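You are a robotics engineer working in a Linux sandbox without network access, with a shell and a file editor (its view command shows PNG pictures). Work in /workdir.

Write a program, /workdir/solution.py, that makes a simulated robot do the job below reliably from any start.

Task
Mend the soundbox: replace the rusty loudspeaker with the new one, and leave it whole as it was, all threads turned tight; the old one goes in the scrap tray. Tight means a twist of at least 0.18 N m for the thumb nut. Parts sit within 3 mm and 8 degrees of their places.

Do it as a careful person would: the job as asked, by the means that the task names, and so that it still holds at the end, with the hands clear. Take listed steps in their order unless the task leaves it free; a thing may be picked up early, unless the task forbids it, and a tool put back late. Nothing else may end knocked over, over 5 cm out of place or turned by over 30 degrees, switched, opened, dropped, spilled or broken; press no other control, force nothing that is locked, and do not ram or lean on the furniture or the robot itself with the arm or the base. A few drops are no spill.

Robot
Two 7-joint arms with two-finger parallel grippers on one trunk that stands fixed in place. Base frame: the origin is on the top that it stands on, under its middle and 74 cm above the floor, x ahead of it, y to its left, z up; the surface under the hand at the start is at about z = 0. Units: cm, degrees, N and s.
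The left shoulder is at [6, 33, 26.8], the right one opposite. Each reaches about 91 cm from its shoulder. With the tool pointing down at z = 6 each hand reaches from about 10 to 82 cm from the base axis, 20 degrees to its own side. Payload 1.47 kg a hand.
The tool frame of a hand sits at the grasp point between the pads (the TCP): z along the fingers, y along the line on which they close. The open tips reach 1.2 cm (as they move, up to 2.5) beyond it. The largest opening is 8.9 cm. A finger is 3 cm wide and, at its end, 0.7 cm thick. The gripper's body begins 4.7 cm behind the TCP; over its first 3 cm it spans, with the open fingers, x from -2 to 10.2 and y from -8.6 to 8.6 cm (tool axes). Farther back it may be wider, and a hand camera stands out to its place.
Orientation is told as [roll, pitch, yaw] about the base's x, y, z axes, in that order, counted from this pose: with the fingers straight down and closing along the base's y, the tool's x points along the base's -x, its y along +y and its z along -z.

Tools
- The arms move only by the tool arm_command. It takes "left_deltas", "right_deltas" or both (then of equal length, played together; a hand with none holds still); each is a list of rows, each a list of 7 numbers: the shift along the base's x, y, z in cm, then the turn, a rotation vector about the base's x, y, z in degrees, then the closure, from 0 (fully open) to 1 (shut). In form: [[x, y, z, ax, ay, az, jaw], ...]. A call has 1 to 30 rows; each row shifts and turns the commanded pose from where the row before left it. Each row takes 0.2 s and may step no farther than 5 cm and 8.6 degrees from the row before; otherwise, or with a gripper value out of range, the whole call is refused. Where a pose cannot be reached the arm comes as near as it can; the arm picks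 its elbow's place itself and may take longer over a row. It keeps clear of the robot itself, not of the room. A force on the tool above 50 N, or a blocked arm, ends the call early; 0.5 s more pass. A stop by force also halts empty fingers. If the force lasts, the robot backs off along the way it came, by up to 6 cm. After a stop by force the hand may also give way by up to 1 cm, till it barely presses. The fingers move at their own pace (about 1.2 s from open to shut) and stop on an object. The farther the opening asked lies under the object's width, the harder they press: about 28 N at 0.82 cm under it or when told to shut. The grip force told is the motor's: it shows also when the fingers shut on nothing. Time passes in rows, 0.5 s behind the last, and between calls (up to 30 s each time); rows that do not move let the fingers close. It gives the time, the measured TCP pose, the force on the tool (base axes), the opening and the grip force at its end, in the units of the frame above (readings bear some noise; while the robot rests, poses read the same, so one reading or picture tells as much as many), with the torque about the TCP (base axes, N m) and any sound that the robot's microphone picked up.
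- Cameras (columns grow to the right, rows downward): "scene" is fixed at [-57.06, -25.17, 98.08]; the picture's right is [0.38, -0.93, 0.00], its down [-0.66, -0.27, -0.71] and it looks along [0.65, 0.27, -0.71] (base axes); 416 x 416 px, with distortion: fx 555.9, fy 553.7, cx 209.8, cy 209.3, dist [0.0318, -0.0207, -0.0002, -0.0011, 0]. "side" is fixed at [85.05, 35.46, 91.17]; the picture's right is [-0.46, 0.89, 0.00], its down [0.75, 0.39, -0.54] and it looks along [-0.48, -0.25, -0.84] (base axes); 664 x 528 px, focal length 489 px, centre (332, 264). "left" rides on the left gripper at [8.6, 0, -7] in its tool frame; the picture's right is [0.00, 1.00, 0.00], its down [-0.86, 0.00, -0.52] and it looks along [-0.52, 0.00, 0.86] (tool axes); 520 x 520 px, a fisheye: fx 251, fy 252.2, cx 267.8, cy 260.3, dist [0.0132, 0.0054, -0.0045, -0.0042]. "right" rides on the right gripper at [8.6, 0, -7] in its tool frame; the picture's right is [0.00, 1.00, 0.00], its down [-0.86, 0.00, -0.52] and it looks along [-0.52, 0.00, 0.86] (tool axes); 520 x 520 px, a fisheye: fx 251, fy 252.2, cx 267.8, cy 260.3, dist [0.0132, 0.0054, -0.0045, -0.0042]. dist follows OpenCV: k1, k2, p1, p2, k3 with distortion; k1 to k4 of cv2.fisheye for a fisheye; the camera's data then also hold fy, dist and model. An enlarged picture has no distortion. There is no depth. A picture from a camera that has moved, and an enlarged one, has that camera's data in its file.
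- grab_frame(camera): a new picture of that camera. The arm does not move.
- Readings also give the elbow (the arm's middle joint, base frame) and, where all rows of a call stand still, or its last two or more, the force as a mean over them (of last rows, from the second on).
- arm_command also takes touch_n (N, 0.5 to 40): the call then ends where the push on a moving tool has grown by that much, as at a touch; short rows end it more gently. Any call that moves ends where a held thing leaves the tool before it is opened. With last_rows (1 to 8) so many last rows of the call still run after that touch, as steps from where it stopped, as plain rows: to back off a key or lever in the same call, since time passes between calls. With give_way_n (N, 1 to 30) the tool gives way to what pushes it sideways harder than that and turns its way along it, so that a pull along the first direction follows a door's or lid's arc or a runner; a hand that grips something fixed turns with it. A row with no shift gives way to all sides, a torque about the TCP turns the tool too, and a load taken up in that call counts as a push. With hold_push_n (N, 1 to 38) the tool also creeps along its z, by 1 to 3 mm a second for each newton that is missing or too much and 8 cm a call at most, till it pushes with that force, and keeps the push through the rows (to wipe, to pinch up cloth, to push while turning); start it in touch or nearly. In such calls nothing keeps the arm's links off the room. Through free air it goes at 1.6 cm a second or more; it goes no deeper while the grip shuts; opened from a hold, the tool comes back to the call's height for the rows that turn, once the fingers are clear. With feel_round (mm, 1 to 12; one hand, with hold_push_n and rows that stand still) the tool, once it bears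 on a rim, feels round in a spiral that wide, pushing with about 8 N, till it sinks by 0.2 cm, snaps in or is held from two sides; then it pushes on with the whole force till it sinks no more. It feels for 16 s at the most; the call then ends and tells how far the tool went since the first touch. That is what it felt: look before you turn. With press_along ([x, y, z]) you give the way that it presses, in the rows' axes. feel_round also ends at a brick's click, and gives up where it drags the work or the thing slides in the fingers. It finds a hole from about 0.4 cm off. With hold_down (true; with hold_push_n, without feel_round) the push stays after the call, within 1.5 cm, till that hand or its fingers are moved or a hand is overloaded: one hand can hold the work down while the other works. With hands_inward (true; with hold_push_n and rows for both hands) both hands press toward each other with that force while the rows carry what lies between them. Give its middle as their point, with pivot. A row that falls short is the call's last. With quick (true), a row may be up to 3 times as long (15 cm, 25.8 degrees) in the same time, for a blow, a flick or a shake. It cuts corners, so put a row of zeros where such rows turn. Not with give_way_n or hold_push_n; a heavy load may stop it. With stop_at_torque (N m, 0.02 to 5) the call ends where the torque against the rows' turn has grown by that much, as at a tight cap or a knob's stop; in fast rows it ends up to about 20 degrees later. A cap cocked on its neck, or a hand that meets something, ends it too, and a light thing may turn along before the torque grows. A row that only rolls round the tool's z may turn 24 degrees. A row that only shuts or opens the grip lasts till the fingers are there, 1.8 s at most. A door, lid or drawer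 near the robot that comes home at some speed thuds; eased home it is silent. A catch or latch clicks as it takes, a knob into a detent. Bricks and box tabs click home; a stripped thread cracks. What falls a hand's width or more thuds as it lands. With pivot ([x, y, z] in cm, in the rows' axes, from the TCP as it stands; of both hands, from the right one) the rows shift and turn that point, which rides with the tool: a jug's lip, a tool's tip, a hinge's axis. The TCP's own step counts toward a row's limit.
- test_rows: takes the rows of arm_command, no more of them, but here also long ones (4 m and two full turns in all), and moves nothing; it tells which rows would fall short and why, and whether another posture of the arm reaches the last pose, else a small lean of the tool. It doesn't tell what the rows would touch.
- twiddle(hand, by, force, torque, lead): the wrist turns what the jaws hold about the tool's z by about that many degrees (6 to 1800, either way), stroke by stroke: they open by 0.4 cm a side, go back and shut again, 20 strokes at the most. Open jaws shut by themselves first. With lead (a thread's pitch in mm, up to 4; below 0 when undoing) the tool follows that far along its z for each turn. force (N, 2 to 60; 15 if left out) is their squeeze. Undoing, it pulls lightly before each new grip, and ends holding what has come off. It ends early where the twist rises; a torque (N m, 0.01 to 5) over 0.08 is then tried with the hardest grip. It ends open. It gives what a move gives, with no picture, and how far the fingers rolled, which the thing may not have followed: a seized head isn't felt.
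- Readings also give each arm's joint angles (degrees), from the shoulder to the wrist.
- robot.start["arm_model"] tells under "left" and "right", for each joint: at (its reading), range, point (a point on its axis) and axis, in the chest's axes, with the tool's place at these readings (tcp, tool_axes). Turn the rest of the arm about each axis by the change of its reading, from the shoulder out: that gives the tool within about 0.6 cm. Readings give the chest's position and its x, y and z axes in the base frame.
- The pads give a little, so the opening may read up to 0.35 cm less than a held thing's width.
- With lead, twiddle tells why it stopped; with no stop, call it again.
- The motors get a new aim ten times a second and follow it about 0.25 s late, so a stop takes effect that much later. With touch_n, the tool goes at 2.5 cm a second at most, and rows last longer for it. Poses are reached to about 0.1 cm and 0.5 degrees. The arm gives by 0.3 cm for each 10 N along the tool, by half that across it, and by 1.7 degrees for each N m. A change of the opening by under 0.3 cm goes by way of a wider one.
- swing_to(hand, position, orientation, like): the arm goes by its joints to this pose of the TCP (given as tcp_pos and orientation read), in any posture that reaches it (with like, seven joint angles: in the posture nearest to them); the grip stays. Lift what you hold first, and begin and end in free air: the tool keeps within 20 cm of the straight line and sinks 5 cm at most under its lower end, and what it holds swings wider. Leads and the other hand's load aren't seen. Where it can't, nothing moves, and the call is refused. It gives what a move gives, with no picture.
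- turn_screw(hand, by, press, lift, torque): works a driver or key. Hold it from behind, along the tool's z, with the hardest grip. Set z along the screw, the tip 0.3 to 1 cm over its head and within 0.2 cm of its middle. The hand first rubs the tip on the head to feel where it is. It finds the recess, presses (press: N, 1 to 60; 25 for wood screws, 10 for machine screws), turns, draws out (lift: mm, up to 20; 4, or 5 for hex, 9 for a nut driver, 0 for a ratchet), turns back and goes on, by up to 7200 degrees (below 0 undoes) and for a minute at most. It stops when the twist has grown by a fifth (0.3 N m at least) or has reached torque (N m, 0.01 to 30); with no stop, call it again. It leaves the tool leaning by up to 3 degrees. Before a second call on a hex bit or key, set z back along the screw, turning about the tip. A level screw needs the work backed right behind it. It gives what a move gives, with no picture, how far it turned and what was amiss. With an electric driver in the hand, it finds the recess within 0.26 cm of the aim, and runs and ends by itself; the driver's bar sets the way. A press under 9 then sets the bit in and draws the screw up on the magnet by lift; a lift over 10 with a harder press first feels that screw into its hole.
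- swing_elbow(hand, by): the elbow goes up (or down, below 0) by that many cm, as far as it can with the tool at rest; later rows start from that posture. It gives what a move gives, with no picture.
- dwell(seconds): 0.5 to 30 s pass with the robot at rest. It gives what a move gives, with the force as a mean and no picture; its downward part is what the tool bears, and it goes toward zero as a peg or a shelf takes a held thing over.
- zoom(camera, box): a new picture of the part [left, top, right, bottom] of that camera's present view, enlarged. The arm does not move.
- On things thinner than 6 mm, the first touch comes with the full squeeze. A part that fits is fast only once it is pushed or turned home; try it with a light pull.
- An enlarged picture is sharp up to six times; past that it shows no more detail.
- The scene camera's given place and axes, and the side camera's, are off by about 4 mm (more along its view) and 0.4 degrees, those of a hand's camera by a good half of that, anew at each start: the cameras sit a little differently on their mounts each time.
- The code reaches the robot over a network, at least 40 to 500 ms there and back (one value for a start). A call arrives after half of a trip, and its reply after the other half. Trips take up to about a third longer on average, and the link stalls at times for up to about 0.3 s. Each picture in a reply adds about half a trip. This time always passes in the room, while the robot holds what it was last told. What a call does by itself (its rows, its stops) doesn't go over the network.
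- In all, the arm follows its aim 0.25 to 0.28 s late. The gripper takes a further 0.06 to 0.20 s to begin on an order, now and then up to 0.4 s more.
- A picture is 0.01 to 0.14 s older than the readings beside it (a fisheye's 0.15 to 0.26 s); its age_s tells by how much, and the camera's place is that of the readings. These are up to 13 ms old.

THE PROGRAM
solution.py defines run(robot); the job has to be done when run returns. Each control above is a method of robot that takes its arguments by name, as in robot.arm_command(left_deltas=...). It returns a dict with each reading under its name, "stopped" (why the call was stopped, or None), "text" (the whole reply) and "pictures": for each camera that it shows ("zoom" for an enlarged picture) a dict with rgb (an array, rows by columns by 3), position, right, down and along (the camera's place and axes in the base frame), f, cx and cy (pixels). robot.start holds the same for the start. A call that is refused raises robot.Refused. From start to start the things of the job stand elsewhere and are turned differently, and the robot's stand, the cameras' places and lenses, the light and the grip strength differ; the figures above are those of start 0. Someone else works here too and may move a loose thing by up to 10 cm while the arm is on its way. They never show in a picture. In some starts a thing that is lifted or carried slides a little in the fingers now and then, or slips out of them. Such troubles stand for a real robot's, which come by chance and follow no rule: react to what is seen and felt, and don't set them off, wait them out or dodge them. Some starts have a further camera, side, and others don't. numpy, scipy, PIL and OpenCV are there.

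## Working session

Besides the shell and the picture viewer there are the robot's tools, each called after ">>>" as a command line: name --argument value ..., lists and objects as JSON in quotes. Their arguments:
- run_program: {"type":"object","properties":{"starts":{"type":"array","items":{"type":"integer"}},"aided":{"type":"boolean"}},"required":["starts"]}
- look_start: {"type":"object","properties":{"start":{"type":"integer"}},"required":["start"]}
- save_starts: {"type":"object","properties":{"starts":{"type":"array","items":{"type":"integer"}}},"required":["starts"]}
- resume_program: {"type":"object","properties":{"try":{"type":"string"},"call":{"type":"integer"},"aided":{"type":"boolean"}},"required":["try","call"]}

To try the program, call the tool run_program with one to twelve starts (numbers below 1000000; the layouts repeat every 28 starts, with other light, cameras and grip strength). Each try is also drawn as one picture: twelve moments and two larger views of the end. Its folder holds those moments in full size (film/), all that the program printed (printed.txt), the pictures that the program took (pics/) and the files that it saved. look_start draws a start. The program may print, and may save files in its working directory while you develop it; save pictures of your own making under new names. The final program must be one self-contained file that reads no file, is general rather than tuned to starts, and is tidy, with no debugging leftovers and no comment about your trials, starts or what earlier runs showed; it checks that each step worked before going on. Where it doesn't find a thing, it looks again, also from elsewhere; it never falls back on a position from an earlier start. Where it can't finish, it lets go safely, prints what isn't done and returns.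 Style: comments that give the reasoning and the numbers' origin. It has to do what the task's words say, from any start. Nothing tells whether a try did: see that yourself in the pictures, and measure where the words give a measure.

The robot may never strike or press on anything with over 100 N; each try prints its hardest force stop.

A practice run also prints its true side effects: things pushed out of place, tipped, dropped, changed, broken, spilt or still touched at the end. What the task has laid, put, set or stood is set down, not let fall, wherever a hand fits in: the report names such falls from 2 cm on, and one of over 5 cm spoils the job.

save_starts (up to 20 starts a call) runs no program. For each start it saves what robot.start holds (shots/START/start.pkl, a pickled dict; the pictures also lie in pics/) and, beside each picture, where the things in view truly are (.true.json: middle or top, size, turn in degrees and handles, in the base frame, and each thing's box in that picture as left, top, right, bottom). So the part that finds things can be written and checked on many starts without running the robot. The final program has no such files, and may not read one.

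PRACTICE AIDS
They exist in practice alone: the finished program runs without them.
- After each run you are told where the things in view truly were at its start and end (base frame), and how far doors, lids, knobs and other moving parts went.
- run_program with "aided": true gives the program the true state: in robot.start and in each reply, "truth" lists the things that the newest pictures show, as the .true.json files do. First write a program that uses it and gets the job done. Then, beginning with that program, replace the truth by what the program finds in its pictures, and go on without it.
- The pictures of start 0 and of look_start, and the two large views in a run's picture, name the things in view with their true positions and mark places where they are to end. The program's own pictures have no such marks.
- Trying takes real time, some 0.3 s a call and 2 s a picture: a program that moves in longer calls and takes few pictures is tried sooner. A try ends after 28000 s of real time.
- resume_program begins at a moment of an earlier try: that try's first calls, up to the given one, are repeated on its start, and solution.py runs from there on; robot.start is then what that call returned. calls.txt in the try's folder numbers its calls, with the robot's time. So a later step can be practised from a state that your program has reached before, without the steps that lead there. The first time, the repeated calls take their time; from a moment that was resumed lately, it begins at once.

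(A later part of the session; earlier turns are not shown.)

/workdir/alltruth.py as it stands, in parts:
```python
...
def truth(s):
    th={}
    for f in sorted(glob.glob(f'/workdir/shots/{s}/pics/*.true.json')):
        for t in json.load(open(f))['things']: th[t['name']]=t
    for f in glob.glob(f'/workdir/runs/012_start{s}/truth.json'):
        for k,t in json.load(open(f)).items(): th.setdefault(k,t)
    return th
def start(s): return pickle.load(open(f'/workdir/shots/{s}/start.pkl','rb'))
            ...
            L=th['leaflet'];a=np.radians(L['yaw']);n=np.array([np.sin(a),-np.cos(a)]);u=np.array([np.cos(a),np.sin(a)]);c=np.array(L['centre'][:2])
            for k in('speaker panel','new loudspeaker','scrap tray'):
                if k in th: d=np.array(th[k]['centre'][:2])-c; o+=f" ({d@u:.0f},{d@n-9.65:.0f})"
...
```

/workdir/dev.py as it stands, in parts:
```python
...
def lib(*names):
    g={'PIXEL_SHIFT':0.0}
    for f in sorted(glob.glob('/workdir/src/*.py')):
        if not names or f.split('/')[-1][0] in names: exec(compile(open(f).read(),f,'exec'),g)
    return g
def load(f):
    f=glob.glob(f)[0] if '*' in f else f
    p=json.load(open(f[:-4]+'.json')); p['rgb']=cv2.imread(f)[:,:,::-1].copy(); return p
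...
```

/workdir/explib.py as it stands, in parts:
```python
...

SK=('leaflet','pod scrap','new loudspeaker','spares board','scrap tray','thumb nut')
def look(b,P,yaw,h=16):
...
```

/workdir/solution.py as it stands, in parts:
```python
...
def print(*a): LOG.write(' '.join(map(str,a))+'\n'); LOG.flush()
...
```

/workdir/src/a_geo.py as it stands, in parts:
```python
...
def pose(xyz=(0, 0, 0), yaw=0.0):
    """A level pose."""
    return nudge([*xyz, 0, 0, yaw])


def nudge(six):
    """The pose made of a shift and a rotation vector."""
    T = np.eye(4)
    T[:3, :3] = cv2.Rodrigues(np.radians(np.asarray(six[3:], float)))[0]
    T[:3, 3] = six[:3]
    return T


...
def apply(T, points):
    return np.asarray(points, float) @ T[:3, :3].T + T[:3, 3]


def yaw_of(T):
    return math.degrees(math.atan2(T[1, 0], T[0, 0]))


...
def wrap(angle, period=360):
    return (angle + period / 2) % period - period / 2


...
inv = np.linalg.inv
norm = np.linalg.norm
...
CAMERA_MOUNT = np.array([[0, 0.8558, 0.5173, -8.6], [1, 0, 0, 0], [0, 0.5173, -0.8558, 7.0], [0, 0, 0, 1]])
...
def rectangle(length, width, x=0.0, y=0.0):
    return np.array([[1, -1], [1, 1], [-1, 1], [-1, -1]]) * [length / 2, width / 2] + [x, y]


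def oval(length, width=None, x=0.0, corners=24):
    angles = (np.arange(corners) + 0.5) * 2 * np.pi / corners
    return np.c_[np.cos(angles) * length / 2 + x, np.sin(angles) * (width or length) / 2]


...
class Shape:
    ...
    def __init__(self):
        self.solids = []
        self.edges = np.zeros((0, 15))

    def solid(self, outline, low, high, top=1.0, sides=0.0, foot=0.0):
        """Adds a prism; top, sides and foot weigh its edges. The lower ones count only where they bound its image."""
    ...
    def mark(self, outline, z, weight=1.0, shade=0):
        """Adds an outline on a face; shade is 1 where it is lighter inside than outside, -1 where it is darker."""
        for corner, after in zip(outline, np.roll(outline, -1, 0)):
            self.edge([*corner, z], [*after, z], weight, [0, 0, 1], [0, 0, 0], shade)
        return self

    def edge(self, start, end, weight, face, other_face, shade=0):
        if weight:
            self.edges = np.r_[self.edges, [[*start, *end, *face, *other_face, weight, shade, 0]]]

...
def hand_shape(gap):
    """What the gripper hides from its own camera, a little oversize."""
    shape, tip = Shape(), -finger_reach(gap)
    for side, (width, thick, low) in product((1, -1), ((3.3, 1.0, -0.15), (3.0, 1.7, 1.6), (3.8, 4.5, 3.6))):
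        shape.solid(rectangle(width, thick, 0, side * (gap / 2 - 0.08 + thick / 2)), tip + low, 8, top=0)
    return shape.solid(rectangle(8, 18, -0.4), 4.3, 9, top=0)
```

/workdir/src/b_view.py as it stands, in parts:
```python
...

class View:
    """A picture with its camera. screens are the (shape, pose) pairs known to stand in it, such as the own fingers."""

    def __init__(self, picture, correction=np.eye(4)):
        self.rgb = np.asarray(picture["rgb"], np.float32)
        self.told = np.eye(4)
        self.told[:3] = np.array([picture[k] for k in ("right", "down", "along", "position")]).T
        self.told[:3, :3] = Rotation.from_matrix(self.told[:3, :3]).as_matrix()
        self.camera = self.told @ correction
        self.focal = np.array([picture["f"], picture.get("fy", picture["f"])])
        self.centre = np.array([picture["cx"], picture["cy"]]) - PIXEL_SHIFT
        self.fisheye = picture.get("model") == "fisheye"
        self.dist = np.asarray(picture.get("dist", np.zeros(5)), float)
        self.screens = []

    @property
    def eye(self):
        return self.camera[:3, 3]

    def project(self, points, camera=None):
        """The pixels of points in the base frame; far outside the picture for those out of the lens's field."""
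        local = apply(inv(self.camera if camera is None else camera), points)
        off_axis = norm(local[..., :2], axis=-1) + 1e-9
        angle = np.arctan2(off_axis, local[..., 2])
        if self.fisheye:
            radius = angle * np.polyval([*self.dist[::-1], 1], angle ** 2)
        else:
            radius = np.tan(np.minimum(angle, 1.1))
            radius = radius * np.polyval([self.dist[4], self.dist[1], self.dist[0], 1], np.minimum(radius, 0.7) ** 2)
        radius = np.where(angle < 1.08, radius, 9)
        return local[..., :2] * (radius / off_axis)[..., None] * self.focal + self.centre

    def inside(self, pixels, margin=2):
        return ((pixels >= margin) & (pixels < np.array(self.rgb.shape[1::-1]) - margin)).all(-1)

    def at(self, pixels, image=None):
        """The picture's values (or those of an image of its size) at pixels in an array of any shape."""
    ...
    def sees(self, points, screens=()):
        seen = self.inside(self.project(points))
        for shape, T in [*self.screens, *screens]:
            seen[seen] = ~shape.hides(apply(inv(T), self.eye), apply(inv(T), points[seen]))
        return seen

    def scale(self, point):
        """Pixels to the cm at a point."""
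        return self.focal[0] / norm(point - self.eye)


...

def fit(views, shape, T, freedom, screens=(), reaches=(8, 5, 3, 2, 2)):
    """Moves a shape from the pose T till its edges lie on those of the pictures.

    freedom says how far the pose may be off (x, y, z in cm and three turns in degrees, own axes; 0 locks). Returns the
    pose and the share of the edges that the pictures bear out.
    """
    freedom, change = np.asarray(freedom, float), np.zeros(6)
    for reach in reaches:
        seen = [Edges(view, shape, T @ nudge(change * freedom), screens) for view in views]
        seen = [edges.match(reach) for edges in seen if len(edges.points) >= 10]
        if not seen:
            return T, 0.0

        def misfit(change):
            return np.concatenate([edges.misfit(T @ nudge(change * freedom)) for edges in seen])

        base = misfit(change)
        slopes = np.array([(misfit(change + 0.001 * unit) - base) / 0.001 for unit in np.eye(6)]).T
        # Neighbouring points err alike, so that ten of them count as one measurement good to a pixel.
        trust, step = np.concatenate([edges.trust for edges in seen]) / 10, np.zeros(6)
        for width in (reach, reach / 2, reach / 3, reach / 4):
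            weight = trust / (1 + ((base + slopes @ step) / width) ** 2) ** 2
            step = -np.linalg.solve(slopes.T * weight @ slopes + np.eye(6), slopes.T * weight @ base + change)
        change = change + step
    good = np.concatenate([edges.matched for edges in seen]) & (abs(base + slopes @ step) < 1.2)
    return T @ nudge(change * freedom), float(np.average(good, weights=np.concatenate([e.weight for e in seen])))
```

View /workdir/v/a.png

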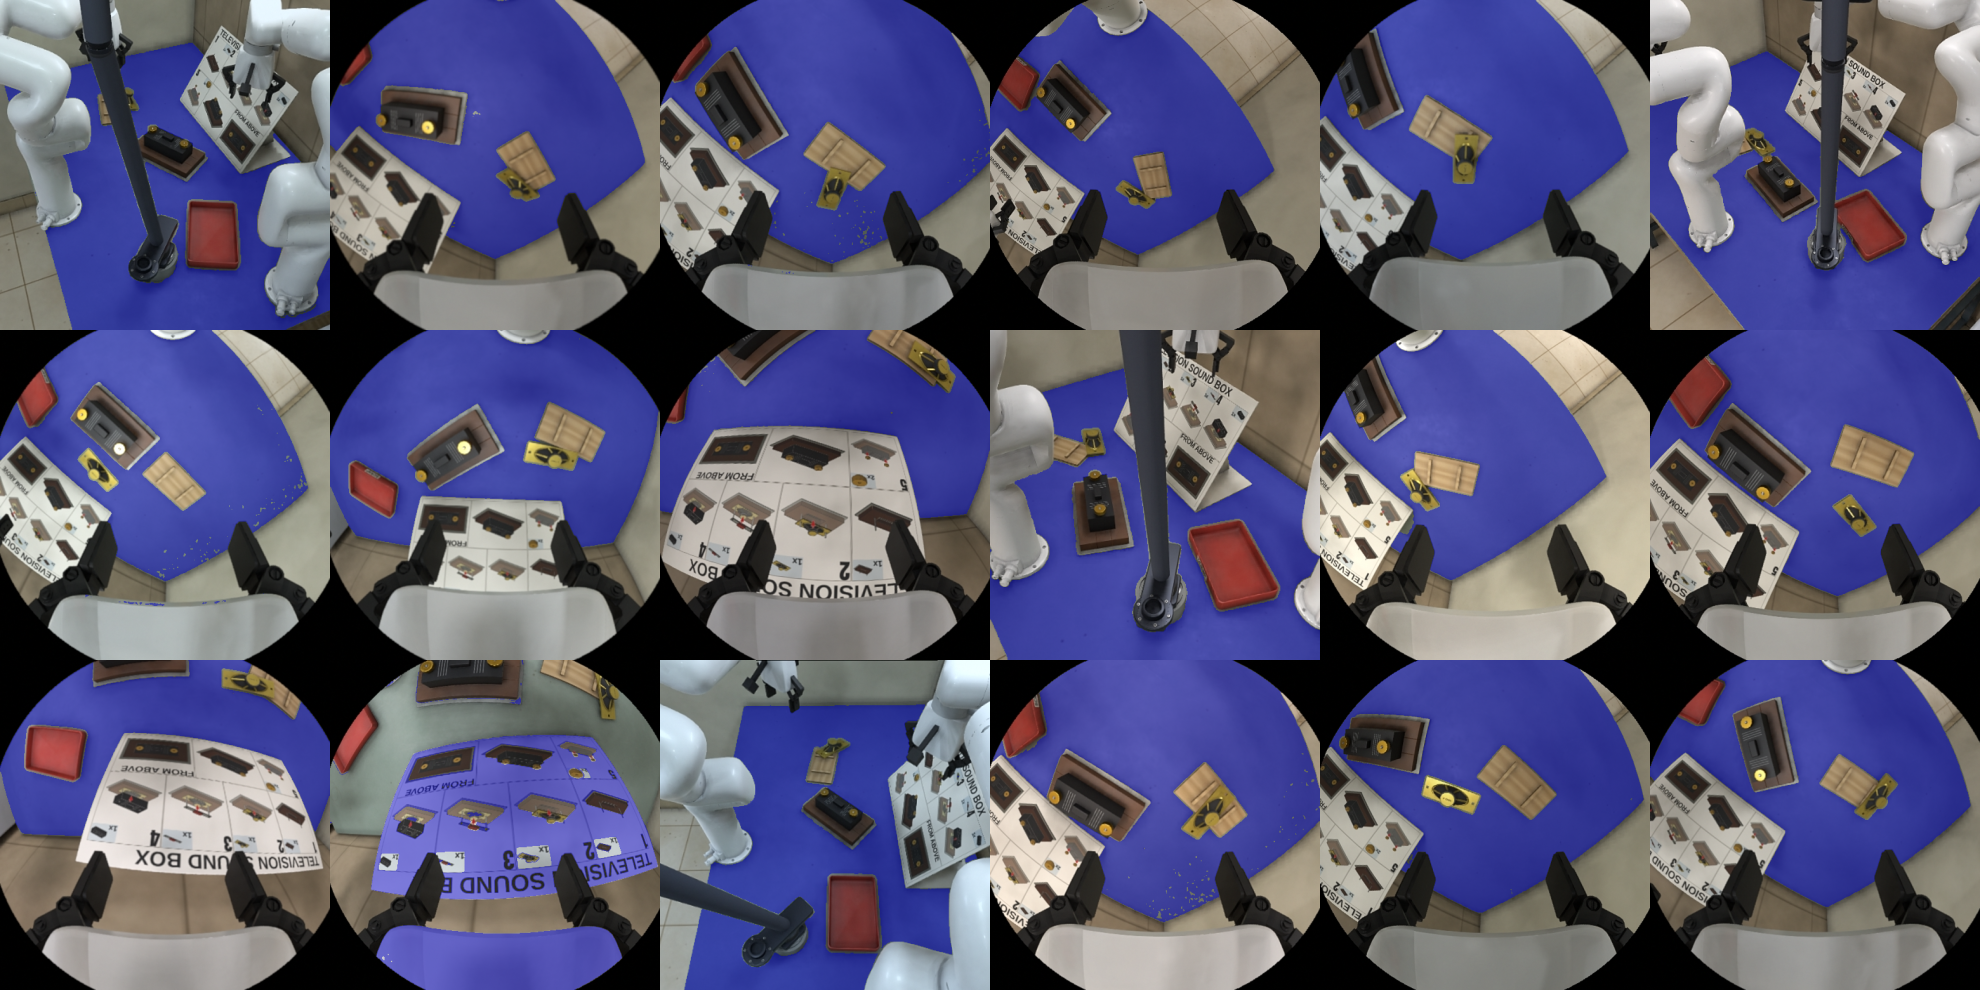

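```bash
cd /workdir
python3 - <<'E'
s=open('/workdir/src/a_geo.py').read()
s=s.replace("self.edges = np.zeros((0, 15))","self.edges = np.zeros((0, 14))").replace("weight, shade, 0]]]","weight, shade]]]")
open('/workdir/src/a_geo.py','w').write(s)
s=open('/workdir/src/b_view.py').read()
s=s.replace('''    def __init__(self, picture, correction=np.eye(4)):
        self.rgb = np.asarray(picture["rgb"], np.float32)
        self.told = np.eye(4)
        self.told[:3] = np.array([picture[k] for k in ("right", "down", "along", "position")]).T
        self.told[:3, :3] = Rotation.from_matrix(self.told[:3, :3]).as_matrix()
        self.camera = self.told @ correction
        self.focal = np.array([picture["f"], picture.get("fy", picture["f"])])
        self.centre = np.array([picture["cx"], picture["cy"]]) - PIXEL_SHIFT
''','''    def __init__(self, picture, table_colour=None):
        self.rgb = np.asarray(picture["rgb"], np.float32)
        self.camera = np.eye(4)
        self.camera[:3] = np.array([picture[k] for k in ("right", "down", "along", "position")]).T
        self.camera[:3, :3] = Rotation.from_matrix(self.camera[:3, :3]).as_matrix()
        self.focal = np.array([picture["f"], picture.get("fy", picture["f"])])
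        self.centre = np.array([picture["cx"], picture["cy"]]) - 0.5
''').replace('''        self.screens = []

''','''        self.screens = []
        light = np.log(cv2.GaussianBlur(self.rgb, (0, 0), 1) + 6)
        self.tints = np.dstack([light[..., 0] - light[..., 1], light[..., 2] - light[..., 1], light[..., 1]])
        self.table_colour = self.find_table_colour() if table_colour is None else table_colour

    def find_table_colour(self):
        """The table is the greenest of the large surfaces: of the common tints, that with the least red."""
        tints = self.tints[::9, ::9].reshape(-1, 3)
        tints = tints[(tints[:, 2] > np.log(60)) & (tints[:, 2] < np.log(245))]
        alike = (norm(tints[::4, None, :2] - tints[:, :2], axis=2) < 0.025).mean(1)
        common = tints[::4][alike >= min(0.06, alike.max())]
        colour = common[common[:, 0].argmin()]
        for _ in range(4):
            colour = np.median(tints[norm(tints[:, :2] - colour[:2], axis=1) < 0.03], axis=0)
        return colour

    def shows(self, colours, points):
        """1 at the points where the picture has one of the colours, 0 at those where it hasn't."""
        tints = self.at(self.project(points), self.tints) - self.table_colour
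        return np.any([((tints > COLOURS[c][::2]) & (tints < COLOURS[c][1::2])).all(-1) for c in colours.split()], 0)

''').replace('''

class View:''','''
# Ranges of log(red / green), log(blue / green) and log(green), each counted from the table's in the same camera, which
# takes out that camera's cast and brightness.
COLOURS = {
    "table": (-0.06, 0.04, -0.055, 0.045, -0.9, 0.8),
    "brown": (0.17, 0.45, -0.19, 0.06, -1.5, -0.1),
    "black": (-0.05, 0.2, -0.2, 0.25, -4, -0.35),
    "steel": (0.03, 0.13, 0.02, 0.16, -0.5, 1.2),
    "brass": (-0.05, 0.55, -4, -0.33, -1.6, 1.2),
    "glare": (-0.05, 0.25, -0.4, 0.16, 0.4, 2),
    "rust": (0.42, 1.3, -0.8, -0.12, -2.2, 0.2),
    "red": (0.55, 2.5, -0.2, 0.25, -2.2, 0.4),
    "tan": (0.14, 0.34, -0.36, -0.12, -0.6, 0.6),
}


class View:''',1)
open('/workdir/src/b_view.py','w').write(s)
E
cat > src/c_things.py <<'E'
# ---------------------------------------------------------------------------------------------------------------------
# The things of the job. Their sizes were measured in enlarged pictures and between the fingers.
# ---------------------------------------------------------------------------------------------------------------------

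STUD_X = 5.9  # the two studs stand this far from the panel's middle
STUD_TOP = 9.0
HOLE = 0.6  # square holes, on studs of 0.4: 1 mm of play each way

# How far a first guess may be off (x, y, z, then turns about them), for a thing that lies flat and for one that may not.
FLAT = (1, 1, 0, 0, 0, 6)
LOOSE = (1, 1, 0.8, 8, 6, 6)


class Thing(Shape):
    """A shape with its colours, the way to hold it, and its pose as last seen."""

    def __init__(self, name, size, seat=0.0, width=0.0, grip=0.0, plate=0.0, symmetry=180):
        super().__init__()
        self.name = name
        self.size = np.array(size)
        self.seat = seat  # the height of its underside when it is built in
        self.width = width  # between the pads
        self.grip = grip  # the height of the TCP over its underside
        self.plate = plate  # the height over its underside at which the studs enter it
        self.symmetry = symmetry
        self.spots = []
        self.pose = None

    def paint(self, colours, z, *places):
        """Notes the colours to be seen at some places, and at their mirror images in both axes."""
        mirrored = {(x * i, y * j) for x, y in places for i in (1, -1) for j in (1, -1)}
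        self.spots.append((colours, z, np.array(sorted(mirrored), float)))
        return self

    def holes(self, z):
        for x in (STUD_X, -STUD_X):
            self.mark(rectangle(HOLE, HOLE, x), z, weight=3)
        return self

    def corners(self, T, margin=0.0):
        outline = rectangle(*(self.size[:2] + 2 * margin))
        return apply(T, np.r_[np.c_[outline, np.zeros(4)], np.c_[outline, np.full(4, self.size[2])]])


def make_panel():
    panel = Thing("panel", (23, 13, 2.8))
    panel.solid(rectangle(23, 13), 0, 0.4, top=0.5).solid(rectangle(21, 11), 0.4, 2.8, sides=1, foot=1)
    for x in (STUD_X, -STUD_X):
        panel.solid(oval(0.6, x=x, corners=6), 2.8, STUD_TOP, top=0)
    panel.paint("brown", 2.8, (9.3, 4.3), (5, 4.5), (0, 4.5), (9.3, 0)).paint("brown black rust brass", 2.8, (4, 1))
    return panel.paint("table", 0, (14, 0), (13.5, 6), (8, 9), (0, 9))


def make_speaker(name, colour):
    speaker = Thing(name, (13.4, 5, 3.1), seat=2.8, width=3.6, grip=4.3)
    speaker.solid(rectangle(13.4, 5), 0, 0.3).holes(0.3).mark(oval(9, 4.4), 0.63, weight=0.3, shade=-1)
    speaker.solid(oval(3.6), 1.9, 2.8, top=0).solid(oval(3.22), 2.8, 3.1)
    speaker.paint(colour, 0.9, (5.5, 1.3), (4, 1.9)).paint(colour, 3.7, (0.6, 0.6))
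    return speaker.paint("black", 1.5, (3, 0.9)).paint("table tan red brown", 0.5, (8.5, 0), (5.5, 4.2))


def make_strap():
    strap = Thing("clamp strap", (13.4, 1.8, 1.1), seat=5.9, width=1.78, grip=2.8)
    strap.solid(rectangle(13.4, 1.8), 0, 0.3).holes(0.3).solid(rectangle(3.83, 1.78), 0.3, 1.1, foot=1)
    strap.paint("red", 1.1, (1.3, 0.3)).paint("steel glare", 0.3, (3.3, 0.3), (4.8, 0.3))
    return strap.paint("table brown", 0, (0, 2.6), (4, 2))


def make_cover():
    cover = Thing("rear cover", (14.6, 5.9, 5.85), seat=2.8, width=1.62, grip=7.25, plate=4.2)
    cover.solid(rectangle(14.6, 5.9), 0, 4.48, sides=1, foot=1).holes(4.48)
    cover.solid(rectangle(3.6, 1.62), 4.48, 5.85, top=0)
    for x in (2.5, 3, 3.5, 4):
        cover.mark(rectangle(0.13, 4.4, x), 4.48, 0.3, shade=1).mark(rectangle(0.13, 4.4, -x), 4.48, 0.3, shade=1)
    cover.paint("black", 4.48, (6.3, 2), (1, 2)).paint("black", 0, (6.3, 2), (0, 2))
    return cover.paint("table brown", 2.2, (10.5, 0), (5, 6.2))


def make_nut():
    nut = Thing("thumb nut", (2.6, 2.6, 1.45), seat=7.3, width=2.6, grip=2.75, symmetry=30)
    nut.solid(oval(2.57, corners=12), 0.5, 1.45, foot=0.5).mark(oval(0.58, corners=12), 1.45)
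    return nut.paint("brass glare", 1.45, (0.55, 0.55)).paint("table brown", 0.7, (2.8, 0), (2, 2), (0, 2.8))


def make_tray():
    tray = Thing("scrap tray", (20, 13, 3))
    tray.solid(rectangle(19, 12), 0, 0.4, top=0)
    for side in (1, -1):
        tray.edge([8.5 * side, -6.5 * side, 3], [-8.5 * side, -6.5 * side, 3], 1, [0, 0, 1], [0, 0, 0])
        tray.edge([10 * side, -5 * side, 3], [10 * side, 5 * side, 3], 1, [0, 0, 1], [0, 0, 0])
    tray.paint("red", 1.5, (8.7, 5.2), (4, 5.2), (0, 5.2), (8.7, 0))
    return tray.paint("table", 1.5, (12, 0), (12, 5), (7, 8.5), (0, 8.5))


def search(view, thing, near, radius, height=0.0, count=4):
    """The level poses within radius of a point at which the picture best shows a thing's colours, with their scores."""
    cell = 0.5 if thing.size[1] < 10 else 1.0
    border = int(16 / cell)
    axis = np.arange(-int(radius / cell) - border, int(radius / cell) + border + 1) * cell
    x, y = np.meshgrid(near[0] + axis, near[1] + axis, indexing="ij")
    layers = []
    for colours, z, places in thing.spots:
        points = np.c_[x.ravel(), y.ravel(), np.full(x.size, z + height)]
        # What is out of sight speaks neither for nor against.
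        layer = np.where(view.sees(points), view.shows(colours, points), 0.35).astype(np.float32)
        layers.append((cv2.GaussianBlur(layer.reshape(x.shape), (0, 0), 0.35 / cell), places))
    yaws, inner = np.arange(0, thing.symmetry, 7.5 if thing.symmetry > 30 else 30), len(axis) - 2 * border
    scores = np.ones((len(yaws), inner, inner), np.float32)
    for score, yaw in zip(scores, yaws):
        for layer, places in layers:
            shifts = np.round(places @ pose(yaw=yaw)[:2, :2].T / cell).astype(int) + border
            score *= 0.15 + 0.85 * sum(layer[i:i + inner, j:j + inner] for i, j in shifts) / len(shifts)
    found = []
    for _ in range(count):
        k, i, j = np.unravel_index(scores.argmax(), scores.shape)
        score = float(scores[k, i, j]) ** (1 / len(layers))
        found.append((score, pose((x[i + border, j + border], y[i + border, j + border], height), yaws[k])))
        around = int(3 / cell)
        scores[:, max(i - around, 0):i + around + 1, max(j - around, 0):j + around + 1] = 0
    return [(score, T) for score, T in found if score > 0.55]


def best_fit(view, thing, guesses, freedom, screens=()):
    """Fits a thing from several guesses; returns the best pose and the share of its edges that the picture shows."""
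    reach = float(np.clip(0.6 * view.scale(guesses[0][:3, 3]), 5, 16))
    rough = [fit([view], thing, T, freedom, screens, (reach, reach * 0.7, reach * 0.4, 3), 7) for T in guesses]
    rough.sort(key=lambda result: -result[1])
    return max((fit([view], thing, T, freedom, screens, (4, 3, 2)) for T, _ in rough[:2]), key=lambda result: result[1])


def leanings(view, thing, T):
    """A level pose, and the same one propped up at a side or an end, in the same place in the picture."""
    poses, middle = [], T[:3, 3] + [0, 0, 1.2]
    for roll, pitch in product((0, 11, -11, 22, -22), (0, 10, -10)):
        leaning = T @ nudge([0, 0, 0, roll, pitch, 0])
        rise = T[2, 3] - thing.corners(leaning)[:, 2].min()
        ray = view.eye - middle
        leaning[:3, 3] += ray / ray[2] * (rise - 0.6) + [0, 0, 0.6]
        poses.append(leaning)
    return poses

E
sed -i 's/def fit(views, shape, T, freedom, screens=(), reaches=(8, 5, 3, 2, 2)):/def fit(views, shape, T, freedom, screens=(), reaches=(8, 5, 3, 2, 2), spacing=4):/; s/Edges(view, shape, T @ nudge(change \* freedom), screens) for/Edges(view, shape, T @ nudge(change * freedom), screens, spacing) for/' src/b_view.py
cat > t_search.py <<'E'
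from dev import *
from alltruth import truth,start
import time
g=lib('a','b','c'); globals().update(g)
things={'speaker panel':make_panel(),'new loudspeaker':make_speaker('new','brass'),'scrap tray':make_tray()}
cover=make_cover()
def views(s):
    ps=dict(start(s)['pictures'])
    for c in('left','right'):
        f=sorted(glob.glob(f'runs/012_start{s}/pics/*_{c}.png'))
        if f: ps[c.upper()]=load(f[-1])
    for cam,p in ps.items():
        v=View(p)
        if cam.lower() in('left','right'): v.screens=[(hand_shape(8.85),v.camera@inv(CAMERA_MOUNT))]
        yield cam,v
for s in map(int,sys.argv[1:]):
    th=truth(s); vs=list(views(s)); t0=time.time(); line=f'{s}'
    for k,t in things.items():
        line+=' |'
        for cam,v in vs:
            for sc,T in search(v,t,(35,0),62,count=2):
                if k in th: d=norm(T[:2,3]-th[k]['centre'][:2]); ok=d<3.5 and abs(wrap(yaw_of(T)-th[k]['yaw'],180))<25
                else: ok=None
                if k=='new loudspeaker': T2,e=best_fit(v,t,leanings(v,t,T)[::3],LOOSE)
                else: T2,e=best_fit(v,t,[T],FLAT,[(cover,T@pose((0,0,2.8)))] if k=='speaker panel' else [])
                line+=f" {cam[:2]}{'' if ok else '?' if ok is None else '!'}{sc*100:.0f}/{e*100:.0f}"
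    print(line,f'{time.time()-t0:.0f}s')
E
export OMP_NUM_THREADS=1; (python3 t_search.py $(seq 0 13) > v/o1.txt &  python3 t_search.py $(seq 14 27) > v/o2.txt; wait); cat v/o1.txt v/o2.txt
```

```text
0 | sc79/45 sc!76/41 ri90/71 ri!82/44 le86/70 le76/17 si92/98 si!75/41 | sc!66/31 sc!62/28 ri76/72 ri!65/17 le67/85 le64/27 si80/98 si!71/35 | sc96/70 sc!79/27 ri!63/68 ri!61/11 le!60/25 le60/36 si99/100 si!79/83 1s
1 | sc89/90 sc!79/10 ri95/95 ri!85/32 le92/100 le!75/52 si!79/8 si!79/16 | sc77/93 sc!63/31 ri74/92 ri!62/15 le81/87 le!63/28 si!64/27 si56/44 | sc100/97 sc!79/43 ri81/76 ri!76/21 le!64/50 le!62/70 si92/93 si!79/38 1s
2 | sc73/74 sc!68/36 ri97/94 ri!79/64 le86/69 le76/24 si92/98 si!80/68 | sc63/54 sc!61/25 ri77/65 ri!60/36 le82/86 le!67/33 si76/93 si!67/28 | sc84/87 sc!75/59 ri90/56 ri!75/51 le!61/18 le58/64 si92/60 si!71/38 2s
3 | sc85/94 sc!76/11 ri!64/5 ri!64/3 le90/91 le!85/45 si87/54 si79/44 LE97/89 LE!85/55 RI92/74 RI!87/53 | sc69/87 sc!65/43 ri82/91 ri!62/24 le!67/28 le!63/30 si82/90 si!62/40 LE82/93 LE!62/23 RI!66/13 RI!63/20 | sc78/28 sc!71/30 ri!57/0 ri!55/0 le!55/0 si78/45 si!64/24 LE88/96 LE!82/37 RI96/81 RI!82/43 3s
4 | sc74/46 sc!72/0 ri84/50 ri!71/1 le87/94 le!76/8 si87/74 si!79/21 | sc62/33 ri80/80 ri!60/14 le78/92 le!61/19 si73/20 si!62/19 | sc75/36 sc!75/27 ri!65/40 ri63/81 le!79/47 le!71/44 si84/84 si!71/60 2s
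5 | sc92/85 sc!83/62 ri95/96 ri!75/22 le85/58 le!73/17 si87/97 si!80/40 LE97/90 LE!82/48 RI82/92 RI!78/17 | sc!67/37 sc66/89 ri80/88 ri!59/17 le77/92 le!65/25 si88/97 si!66/34 LE80/94 LE!61/42 RI!64/24 RI!64/32 | sc92/65 sc!78/29 ri72/62 ri!72/71 si!78/26 si!71/32 LE87/94 LE!78/76 RI99/81 RI!82/31 3s
6 | sc85/90 sc!74/64 ri88/58 ri!73/31 le79/66 le!72/7 si90/97 si!85/54 | sc!67/38 sc!64/35 ri76/78 ri!59/24 le82/85 le!64/32 si!69/24 si!66/29 | sc100/63 sc!79/80 ri70/100 ri!66/57 si80/80 si!75/63 2s
7 | sc89/70 sc!74/37 ri79/56 ri!74/19 le83/60 le!75/25 si95/83 si!84/58 | sc65/84 sc!62/18 ri86/95 ri!62/19 le74/93 le!66/24 si85/97 si!67/39 | sc?92/62 sc?78/14 ri?58/80 ri?58/0 le?58/0 le?57/0 si?64/59 si?61/11 2s
8 | sc92/97 sc!81/34 ri86/59 ri!71/7 le86/94 le!73/28 si97/99 si!79/63 LE91/94 LE!75/30 RI87/46 RI!73/11 | sc81/79 sc!65/19 ri84/93 ri!64/14 le80/93 le!60/14 si88/97 si!66/16 LE80/94 LE!60/16 RI!68/18 RI68/80 | sc100/97 sc!79/66 ri72/89 ri!69/67 le72/100 le!72/17 si96/92 si!79/42 LE99/100 LE!82/30 RI100/81 RI!82/28 3s
9 | sc85/73 sc!77/59 ri92/92 ri!75/49 le87/61 le!75/8 si90/83 si!80/51 | sc66/55 sc!61/22 ri73/62 ri!59/32 le78/69 le!65/37 si76/78 si!61/21 | sc92/70 sc!78/48 ri81/71 ri!77/4 le!64/70 le63/23 si99/76 si!79/50 2s
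10 | sc92/88 sc!76/44 ri89/54 ri!78/42 le91/44 le85/46 si92/71 si75/49 LE97/77 LE!84/56 RI83/57 RI!78/11 | sc55/56 ri77/80 ri!60/30 le83/93 le!64/31 si87/97 si!71/43 LE81/98 LE!64/22 RI!64/23 RI!63/25 | sc88/65 sc!78/12 ri99/44 ri!82/15 le92/57 le!82/35 si99/97 si!79/32 LE82/58 LE!72/29 RI99/64 RI!79/36 3s
11 | sc88/78 sc82/67 ri77/35 ri!76/51 le85/95 le!75/21 si85/85 si!75/50 LE97/96 LE!80/57 RI85/90 RI76/34 | sc!59/25 ri83/81 ri!63/20 le82/94 le!66/24 si77/90 si!64/24 LE86/83 LE!65/23 RI!62/38 RI!60/30 | sc77/64 sc!75/27 ri!59/13 ri!58/8 si88/89 si!74/25 LE87/87 LE!78/20 RI96/78 RI!78/8 3s
12 | sc82/67 sc!75/5 ri!75/23 ri!73/45 le!73/4 le!73/0 si96/98 si79/62 LE84/50 LE!81/46 RI97/89 RI!85/51 | sc!77/18 sc!71/27 ri!68/11 le73/65 le!63/10 si84/80 si!70/24 LE90/67 LE!67/30 RI69/46 RI!59/21 | sc100/65 sc!79/24 ri100/47 ri!79/22 le!59/25 le!58/0 si68/49 si!62/21 LE63/0 LE!61/0 RI90/61 RI!80/33 3s
13 | sc92/96 sc!82/57 ri92/45 ri!76/35 le94/93 le!78/47 si87/69 si!87/31 | sc!71/37 sc!61/25 ri66/57 ri!63/26 le76/57 le!62/23 si!68/26 si!65/24 | sc78/48 sc!68/12 ri!79/35 ri79/87 le!64/59 le!62/48 si!74/9 si!71/19 2s
14 | sc95/97 sc!85/72 ri!76/35 ri!72/3 le80/64 le!74/13 si95/96 si!84/45 LE94/96 LE!84/65 RI87/88 RI!76/23 | sc80/70 sc!63/16 ri82/68 ri!60/25 le83/87 le!64/29 si77/69 si!64/24 LE82/95 LE!65/25 RI!61/29 RI!60/29 | sc100/80 sc!82/42 ri!60/42 ri!59/27 le!57/0 le!57/0 si89/97 si79/73 LE86/98 LE!78/36 RI100/98 RI!82/18 2s
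15 | sc95/82 sc!82/31 ri89/59 ri!75/31 le84/54 le!76/20 si90/96 si!77/52 | sc65/57 sc!62/16 ri69/47 ri!60/17 le81/95 le!63/34 si!60/15 si!60/30 | sc99/100 sc!78/31 ri82/72 ri!74/61 le!57/0 si85/78 si!75/41 2s
16 | sc82/95 sc!74/57 ri92/91 ri!80/53 le87/62 le!73/6 si82/97 si!81/10 LE90/84 LE!76/47 RI83/84 RI!72/19 | sc74/76 sc!63/21 ri81/76 ri!61/16 le83/87 le!60/22 si81/97 si!61/29 LE79/91 LE!61/27 RI!62/32 | sc100/79 sc!82/41 ri93/91 ri!81/34 le74/49 le!74/43 si84/73 si!78/25 LE88/100 LE!82/13 RI96/81 RI!82/23 3s
17 | sc80/86 sc!79/40 ri86/67 ri!74/70 le87/98 le!70/27 si!76/33 si74/67 | sc79/91 sc!62/36 ri80/85 ri!61/19 le84/97 le!68/33 si69/59 si!67/24 | sc84/58 sc!78/23 ri77/86 ri!73/76 le72/100 le!69/75 si92/85 si!78/31 2s
18 | sc90/93 sc!80/47 ri!82/52 ri!82/57 le!76/22 le!74/19 si89/47 si!78/9 LE92/86 LE!82/46 RI97/89 RI!82/55 | sc72/93 sc!60/34 le84/76 le!63/23 si87/86 si!66/21 LE78/74 LE!65/38 RI82/64 RI!60/21 | sc96/95 sc79/57 ri100/70 ri!79/31 le96/98 le!79/81 LE76/100 LE!74/22 RI100/81 RI!79/41 3s
19 | sc92/80 sc!82/42 ri82/94 ri!75/27 le86/61 le!76/13 si99/97 si!82/57 | sc!65/26 sc!64/20 ri83/81 ri!62/25 le81/96 le!65/28 si89/99 si!65/41 | sc?92/95 sc?79/60 ri?63/90 ri?63/71 le?57/0 le?57/19 si?100/93 si?79/67 2s
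20 | sc!77/46 sc!76/33 ri!82/37 ri!81/33 le84/76 le72/43 si87/75 si!71/50 LE85/93 LE!81/35 RI95/92 RI!82/61 | sc77/92 sc!64/22 le!65/19 le61/79 si68/42 si!58/37 LE86/75 LE!65/16 RI68/53 RI!60/40 | ri81/92 ri!73/11 le70/72 le!68/17 si!64/29 si!64/44 LE!57/0 LE!57/0 RI90/94 RI!81/39 3s
21 | sc89/69 sc!76/39 ri95/93 ri!84/57 le95/93 le!82/35 si!77/40 si76/68 | sc70/49 sc!61/34 ri77/67 ri!60/19 le79/79 le!63/24 si!57/37 | sc100/70 sc!78/30 ri!72/50 ri72/100 le!64/30 le63/50 si95/89 si!75/35 2s
22 | sc87/97 sc!76/3 ri94/91 ri!80/47 le87/96 le!73/33 si95/98 si!75/40 | sc79/82 sc!66/18 ri80/73 ri!64/32 le88/76 le!65/26 si81/87 si!72/25 | sc99/81 sc79/63 ri95/57 ri!78/31 le!65/44 le!64/31 si100/84 si79/48 2s
23 | sc90/96 sc80/76 ri86/84 ri!73/30 le86/53 le!75/2 si97/98 si!84/53 | sc73/53 sc!67/32 ri79/91 ri!63/28 le80/86 le!64/18 si!67/15 si!58/38 | sc84/88 sc!71/19 ri72/78 ri!72/92 le!57/0 le!55/0 si100/98 si!82/41 2s
24 | sc89/76 sc!76/25 ri97/87 ri!82/60 le92/89 le!82/57 si!76/33 si72/43 | sc67/76 sc!64/29 ri82/84 ri!60/46 le85/95 le!64/28 si72/79 si!59/31 | sc?92/82 sc?75/35 ri?72/78 ri?70/55 si?82/14 si?74/12 2s
25 | sc92/95 sc!82/72 ri86/60 ri!77/25 le85/61 le!72/25 si!83/54 si!82/27 | sc68/73 sc!66/27 ri84/75 ri!61/23 le85/83 le!67/16 si!56/21 | sc84/71 sc!71/48 ri86/66 ri!81/34 si!68/17 si!67/23 2s
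26 | sc92/97 sc85/77 ri92/59 ri!75/29 le85/95 le!76/2 si95/98 si!84/65 | sc!67/28 sc!64/34 ri72/81 ri!61/37 le77/95 le!62/28 si72/92 si!61/29 | sc?81/74 sc?75/37 ri?63/60 ri?59/78 le?67/59 le?65/59 si?85/73 si?78/30 2s
27 | sc92/97 sc!75/51 ri85/88 ri!74/51 le90/91 le!82/50 si79/54 si!76/42 | sc!62/28 sc!61/29 ri83/69 ri!63/23 le72/62 le!67/39 si!64/38 | sc88/100 sc!78/23 ri!72/87 ri70/66 le!64/13 le!64/68 si78/72 si!75/20 2s
```

```bash
cd /workdir && grep -h -o "twiddle([^)]*)" runs/005_start0/*.py runs/006_start0/*.py runs/010_start0/*.py 2>/dev/null | sort -u; ls runs/010_start0; grep -n twiddle runs/010_start0/calls.txt | head; grep -h -i -A1 "undo\|tight" runs/010_start0/printed.txt | cut -c1-420 | head -20; python3 - <<'E'
from alltruth import *
print([(s,np.round(start(s)['left_tcp_pos']).tolist(),np.round(start(s)['right_tcp_pos']).tolist()) for s in (1,2,3,5,10,11,12,14,18,20)])
E
```

```text
twiddle(by=-1800,lead=-1,tag='undo')
twiddle(by=-720,lead=-1,tag='undo')
twiddle(by=1800,lead=1,torque=0.25,tag='do')
twiddle(hand=s.h,**k)
twiddle(s,tag='',**k)
calls.txt
film
film.png
pics
printed.txt
solution.py
9:9 73.5 s twiddle
12:12 138.9 s twiddle
16:16 199.4 s twiddle
35:35 286.9 s twiddle
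37:37 349.4 s twiddle
39:39 377.0 s twiddle
undo t 199.4 [39.46, 18.52, 11.15] [-0.3, 0.6, -0.6] F [-0.1, -0.2, -0.4] T [0.0, 0.0, 0.0] gap 2.59 27.9 j7 171.9 stop it has come off its thread and is still held
    >> ['fingers rolled: -720.0', 'strokes: 5']
[(1, [40.0, 24.0, 28.0], [38.0, -9.0, 33.0]), (2, [45.0, 29.0, 25.0], [39.0, -5.0, 34.0]), (3, [32.0, 50.0, 26.0], [53.0, 1.0, 25.0]), (5, [36.0, 51.0, 36.0], [39.0, 6.0, 29.0]), (10, [37.0, 28.0, 30.0], [39.0, -3.0, 30.0]), (11, [37.0, 50.0, 36.0], [46.0, 0.0, 31.0]), (12, [46.0, -1.0, 26.0], [38.0, -52.0, 30.0]), (14, [37.0, 50.0, 32.0], [46.0, 1.0, 29.0]), (18, [46.0, -3.0, 33.0], [39.0, -51.0, 35.0]), (20, [39.0, -5.0, 29.0], [43.0, -47.0, 25.0])]
```

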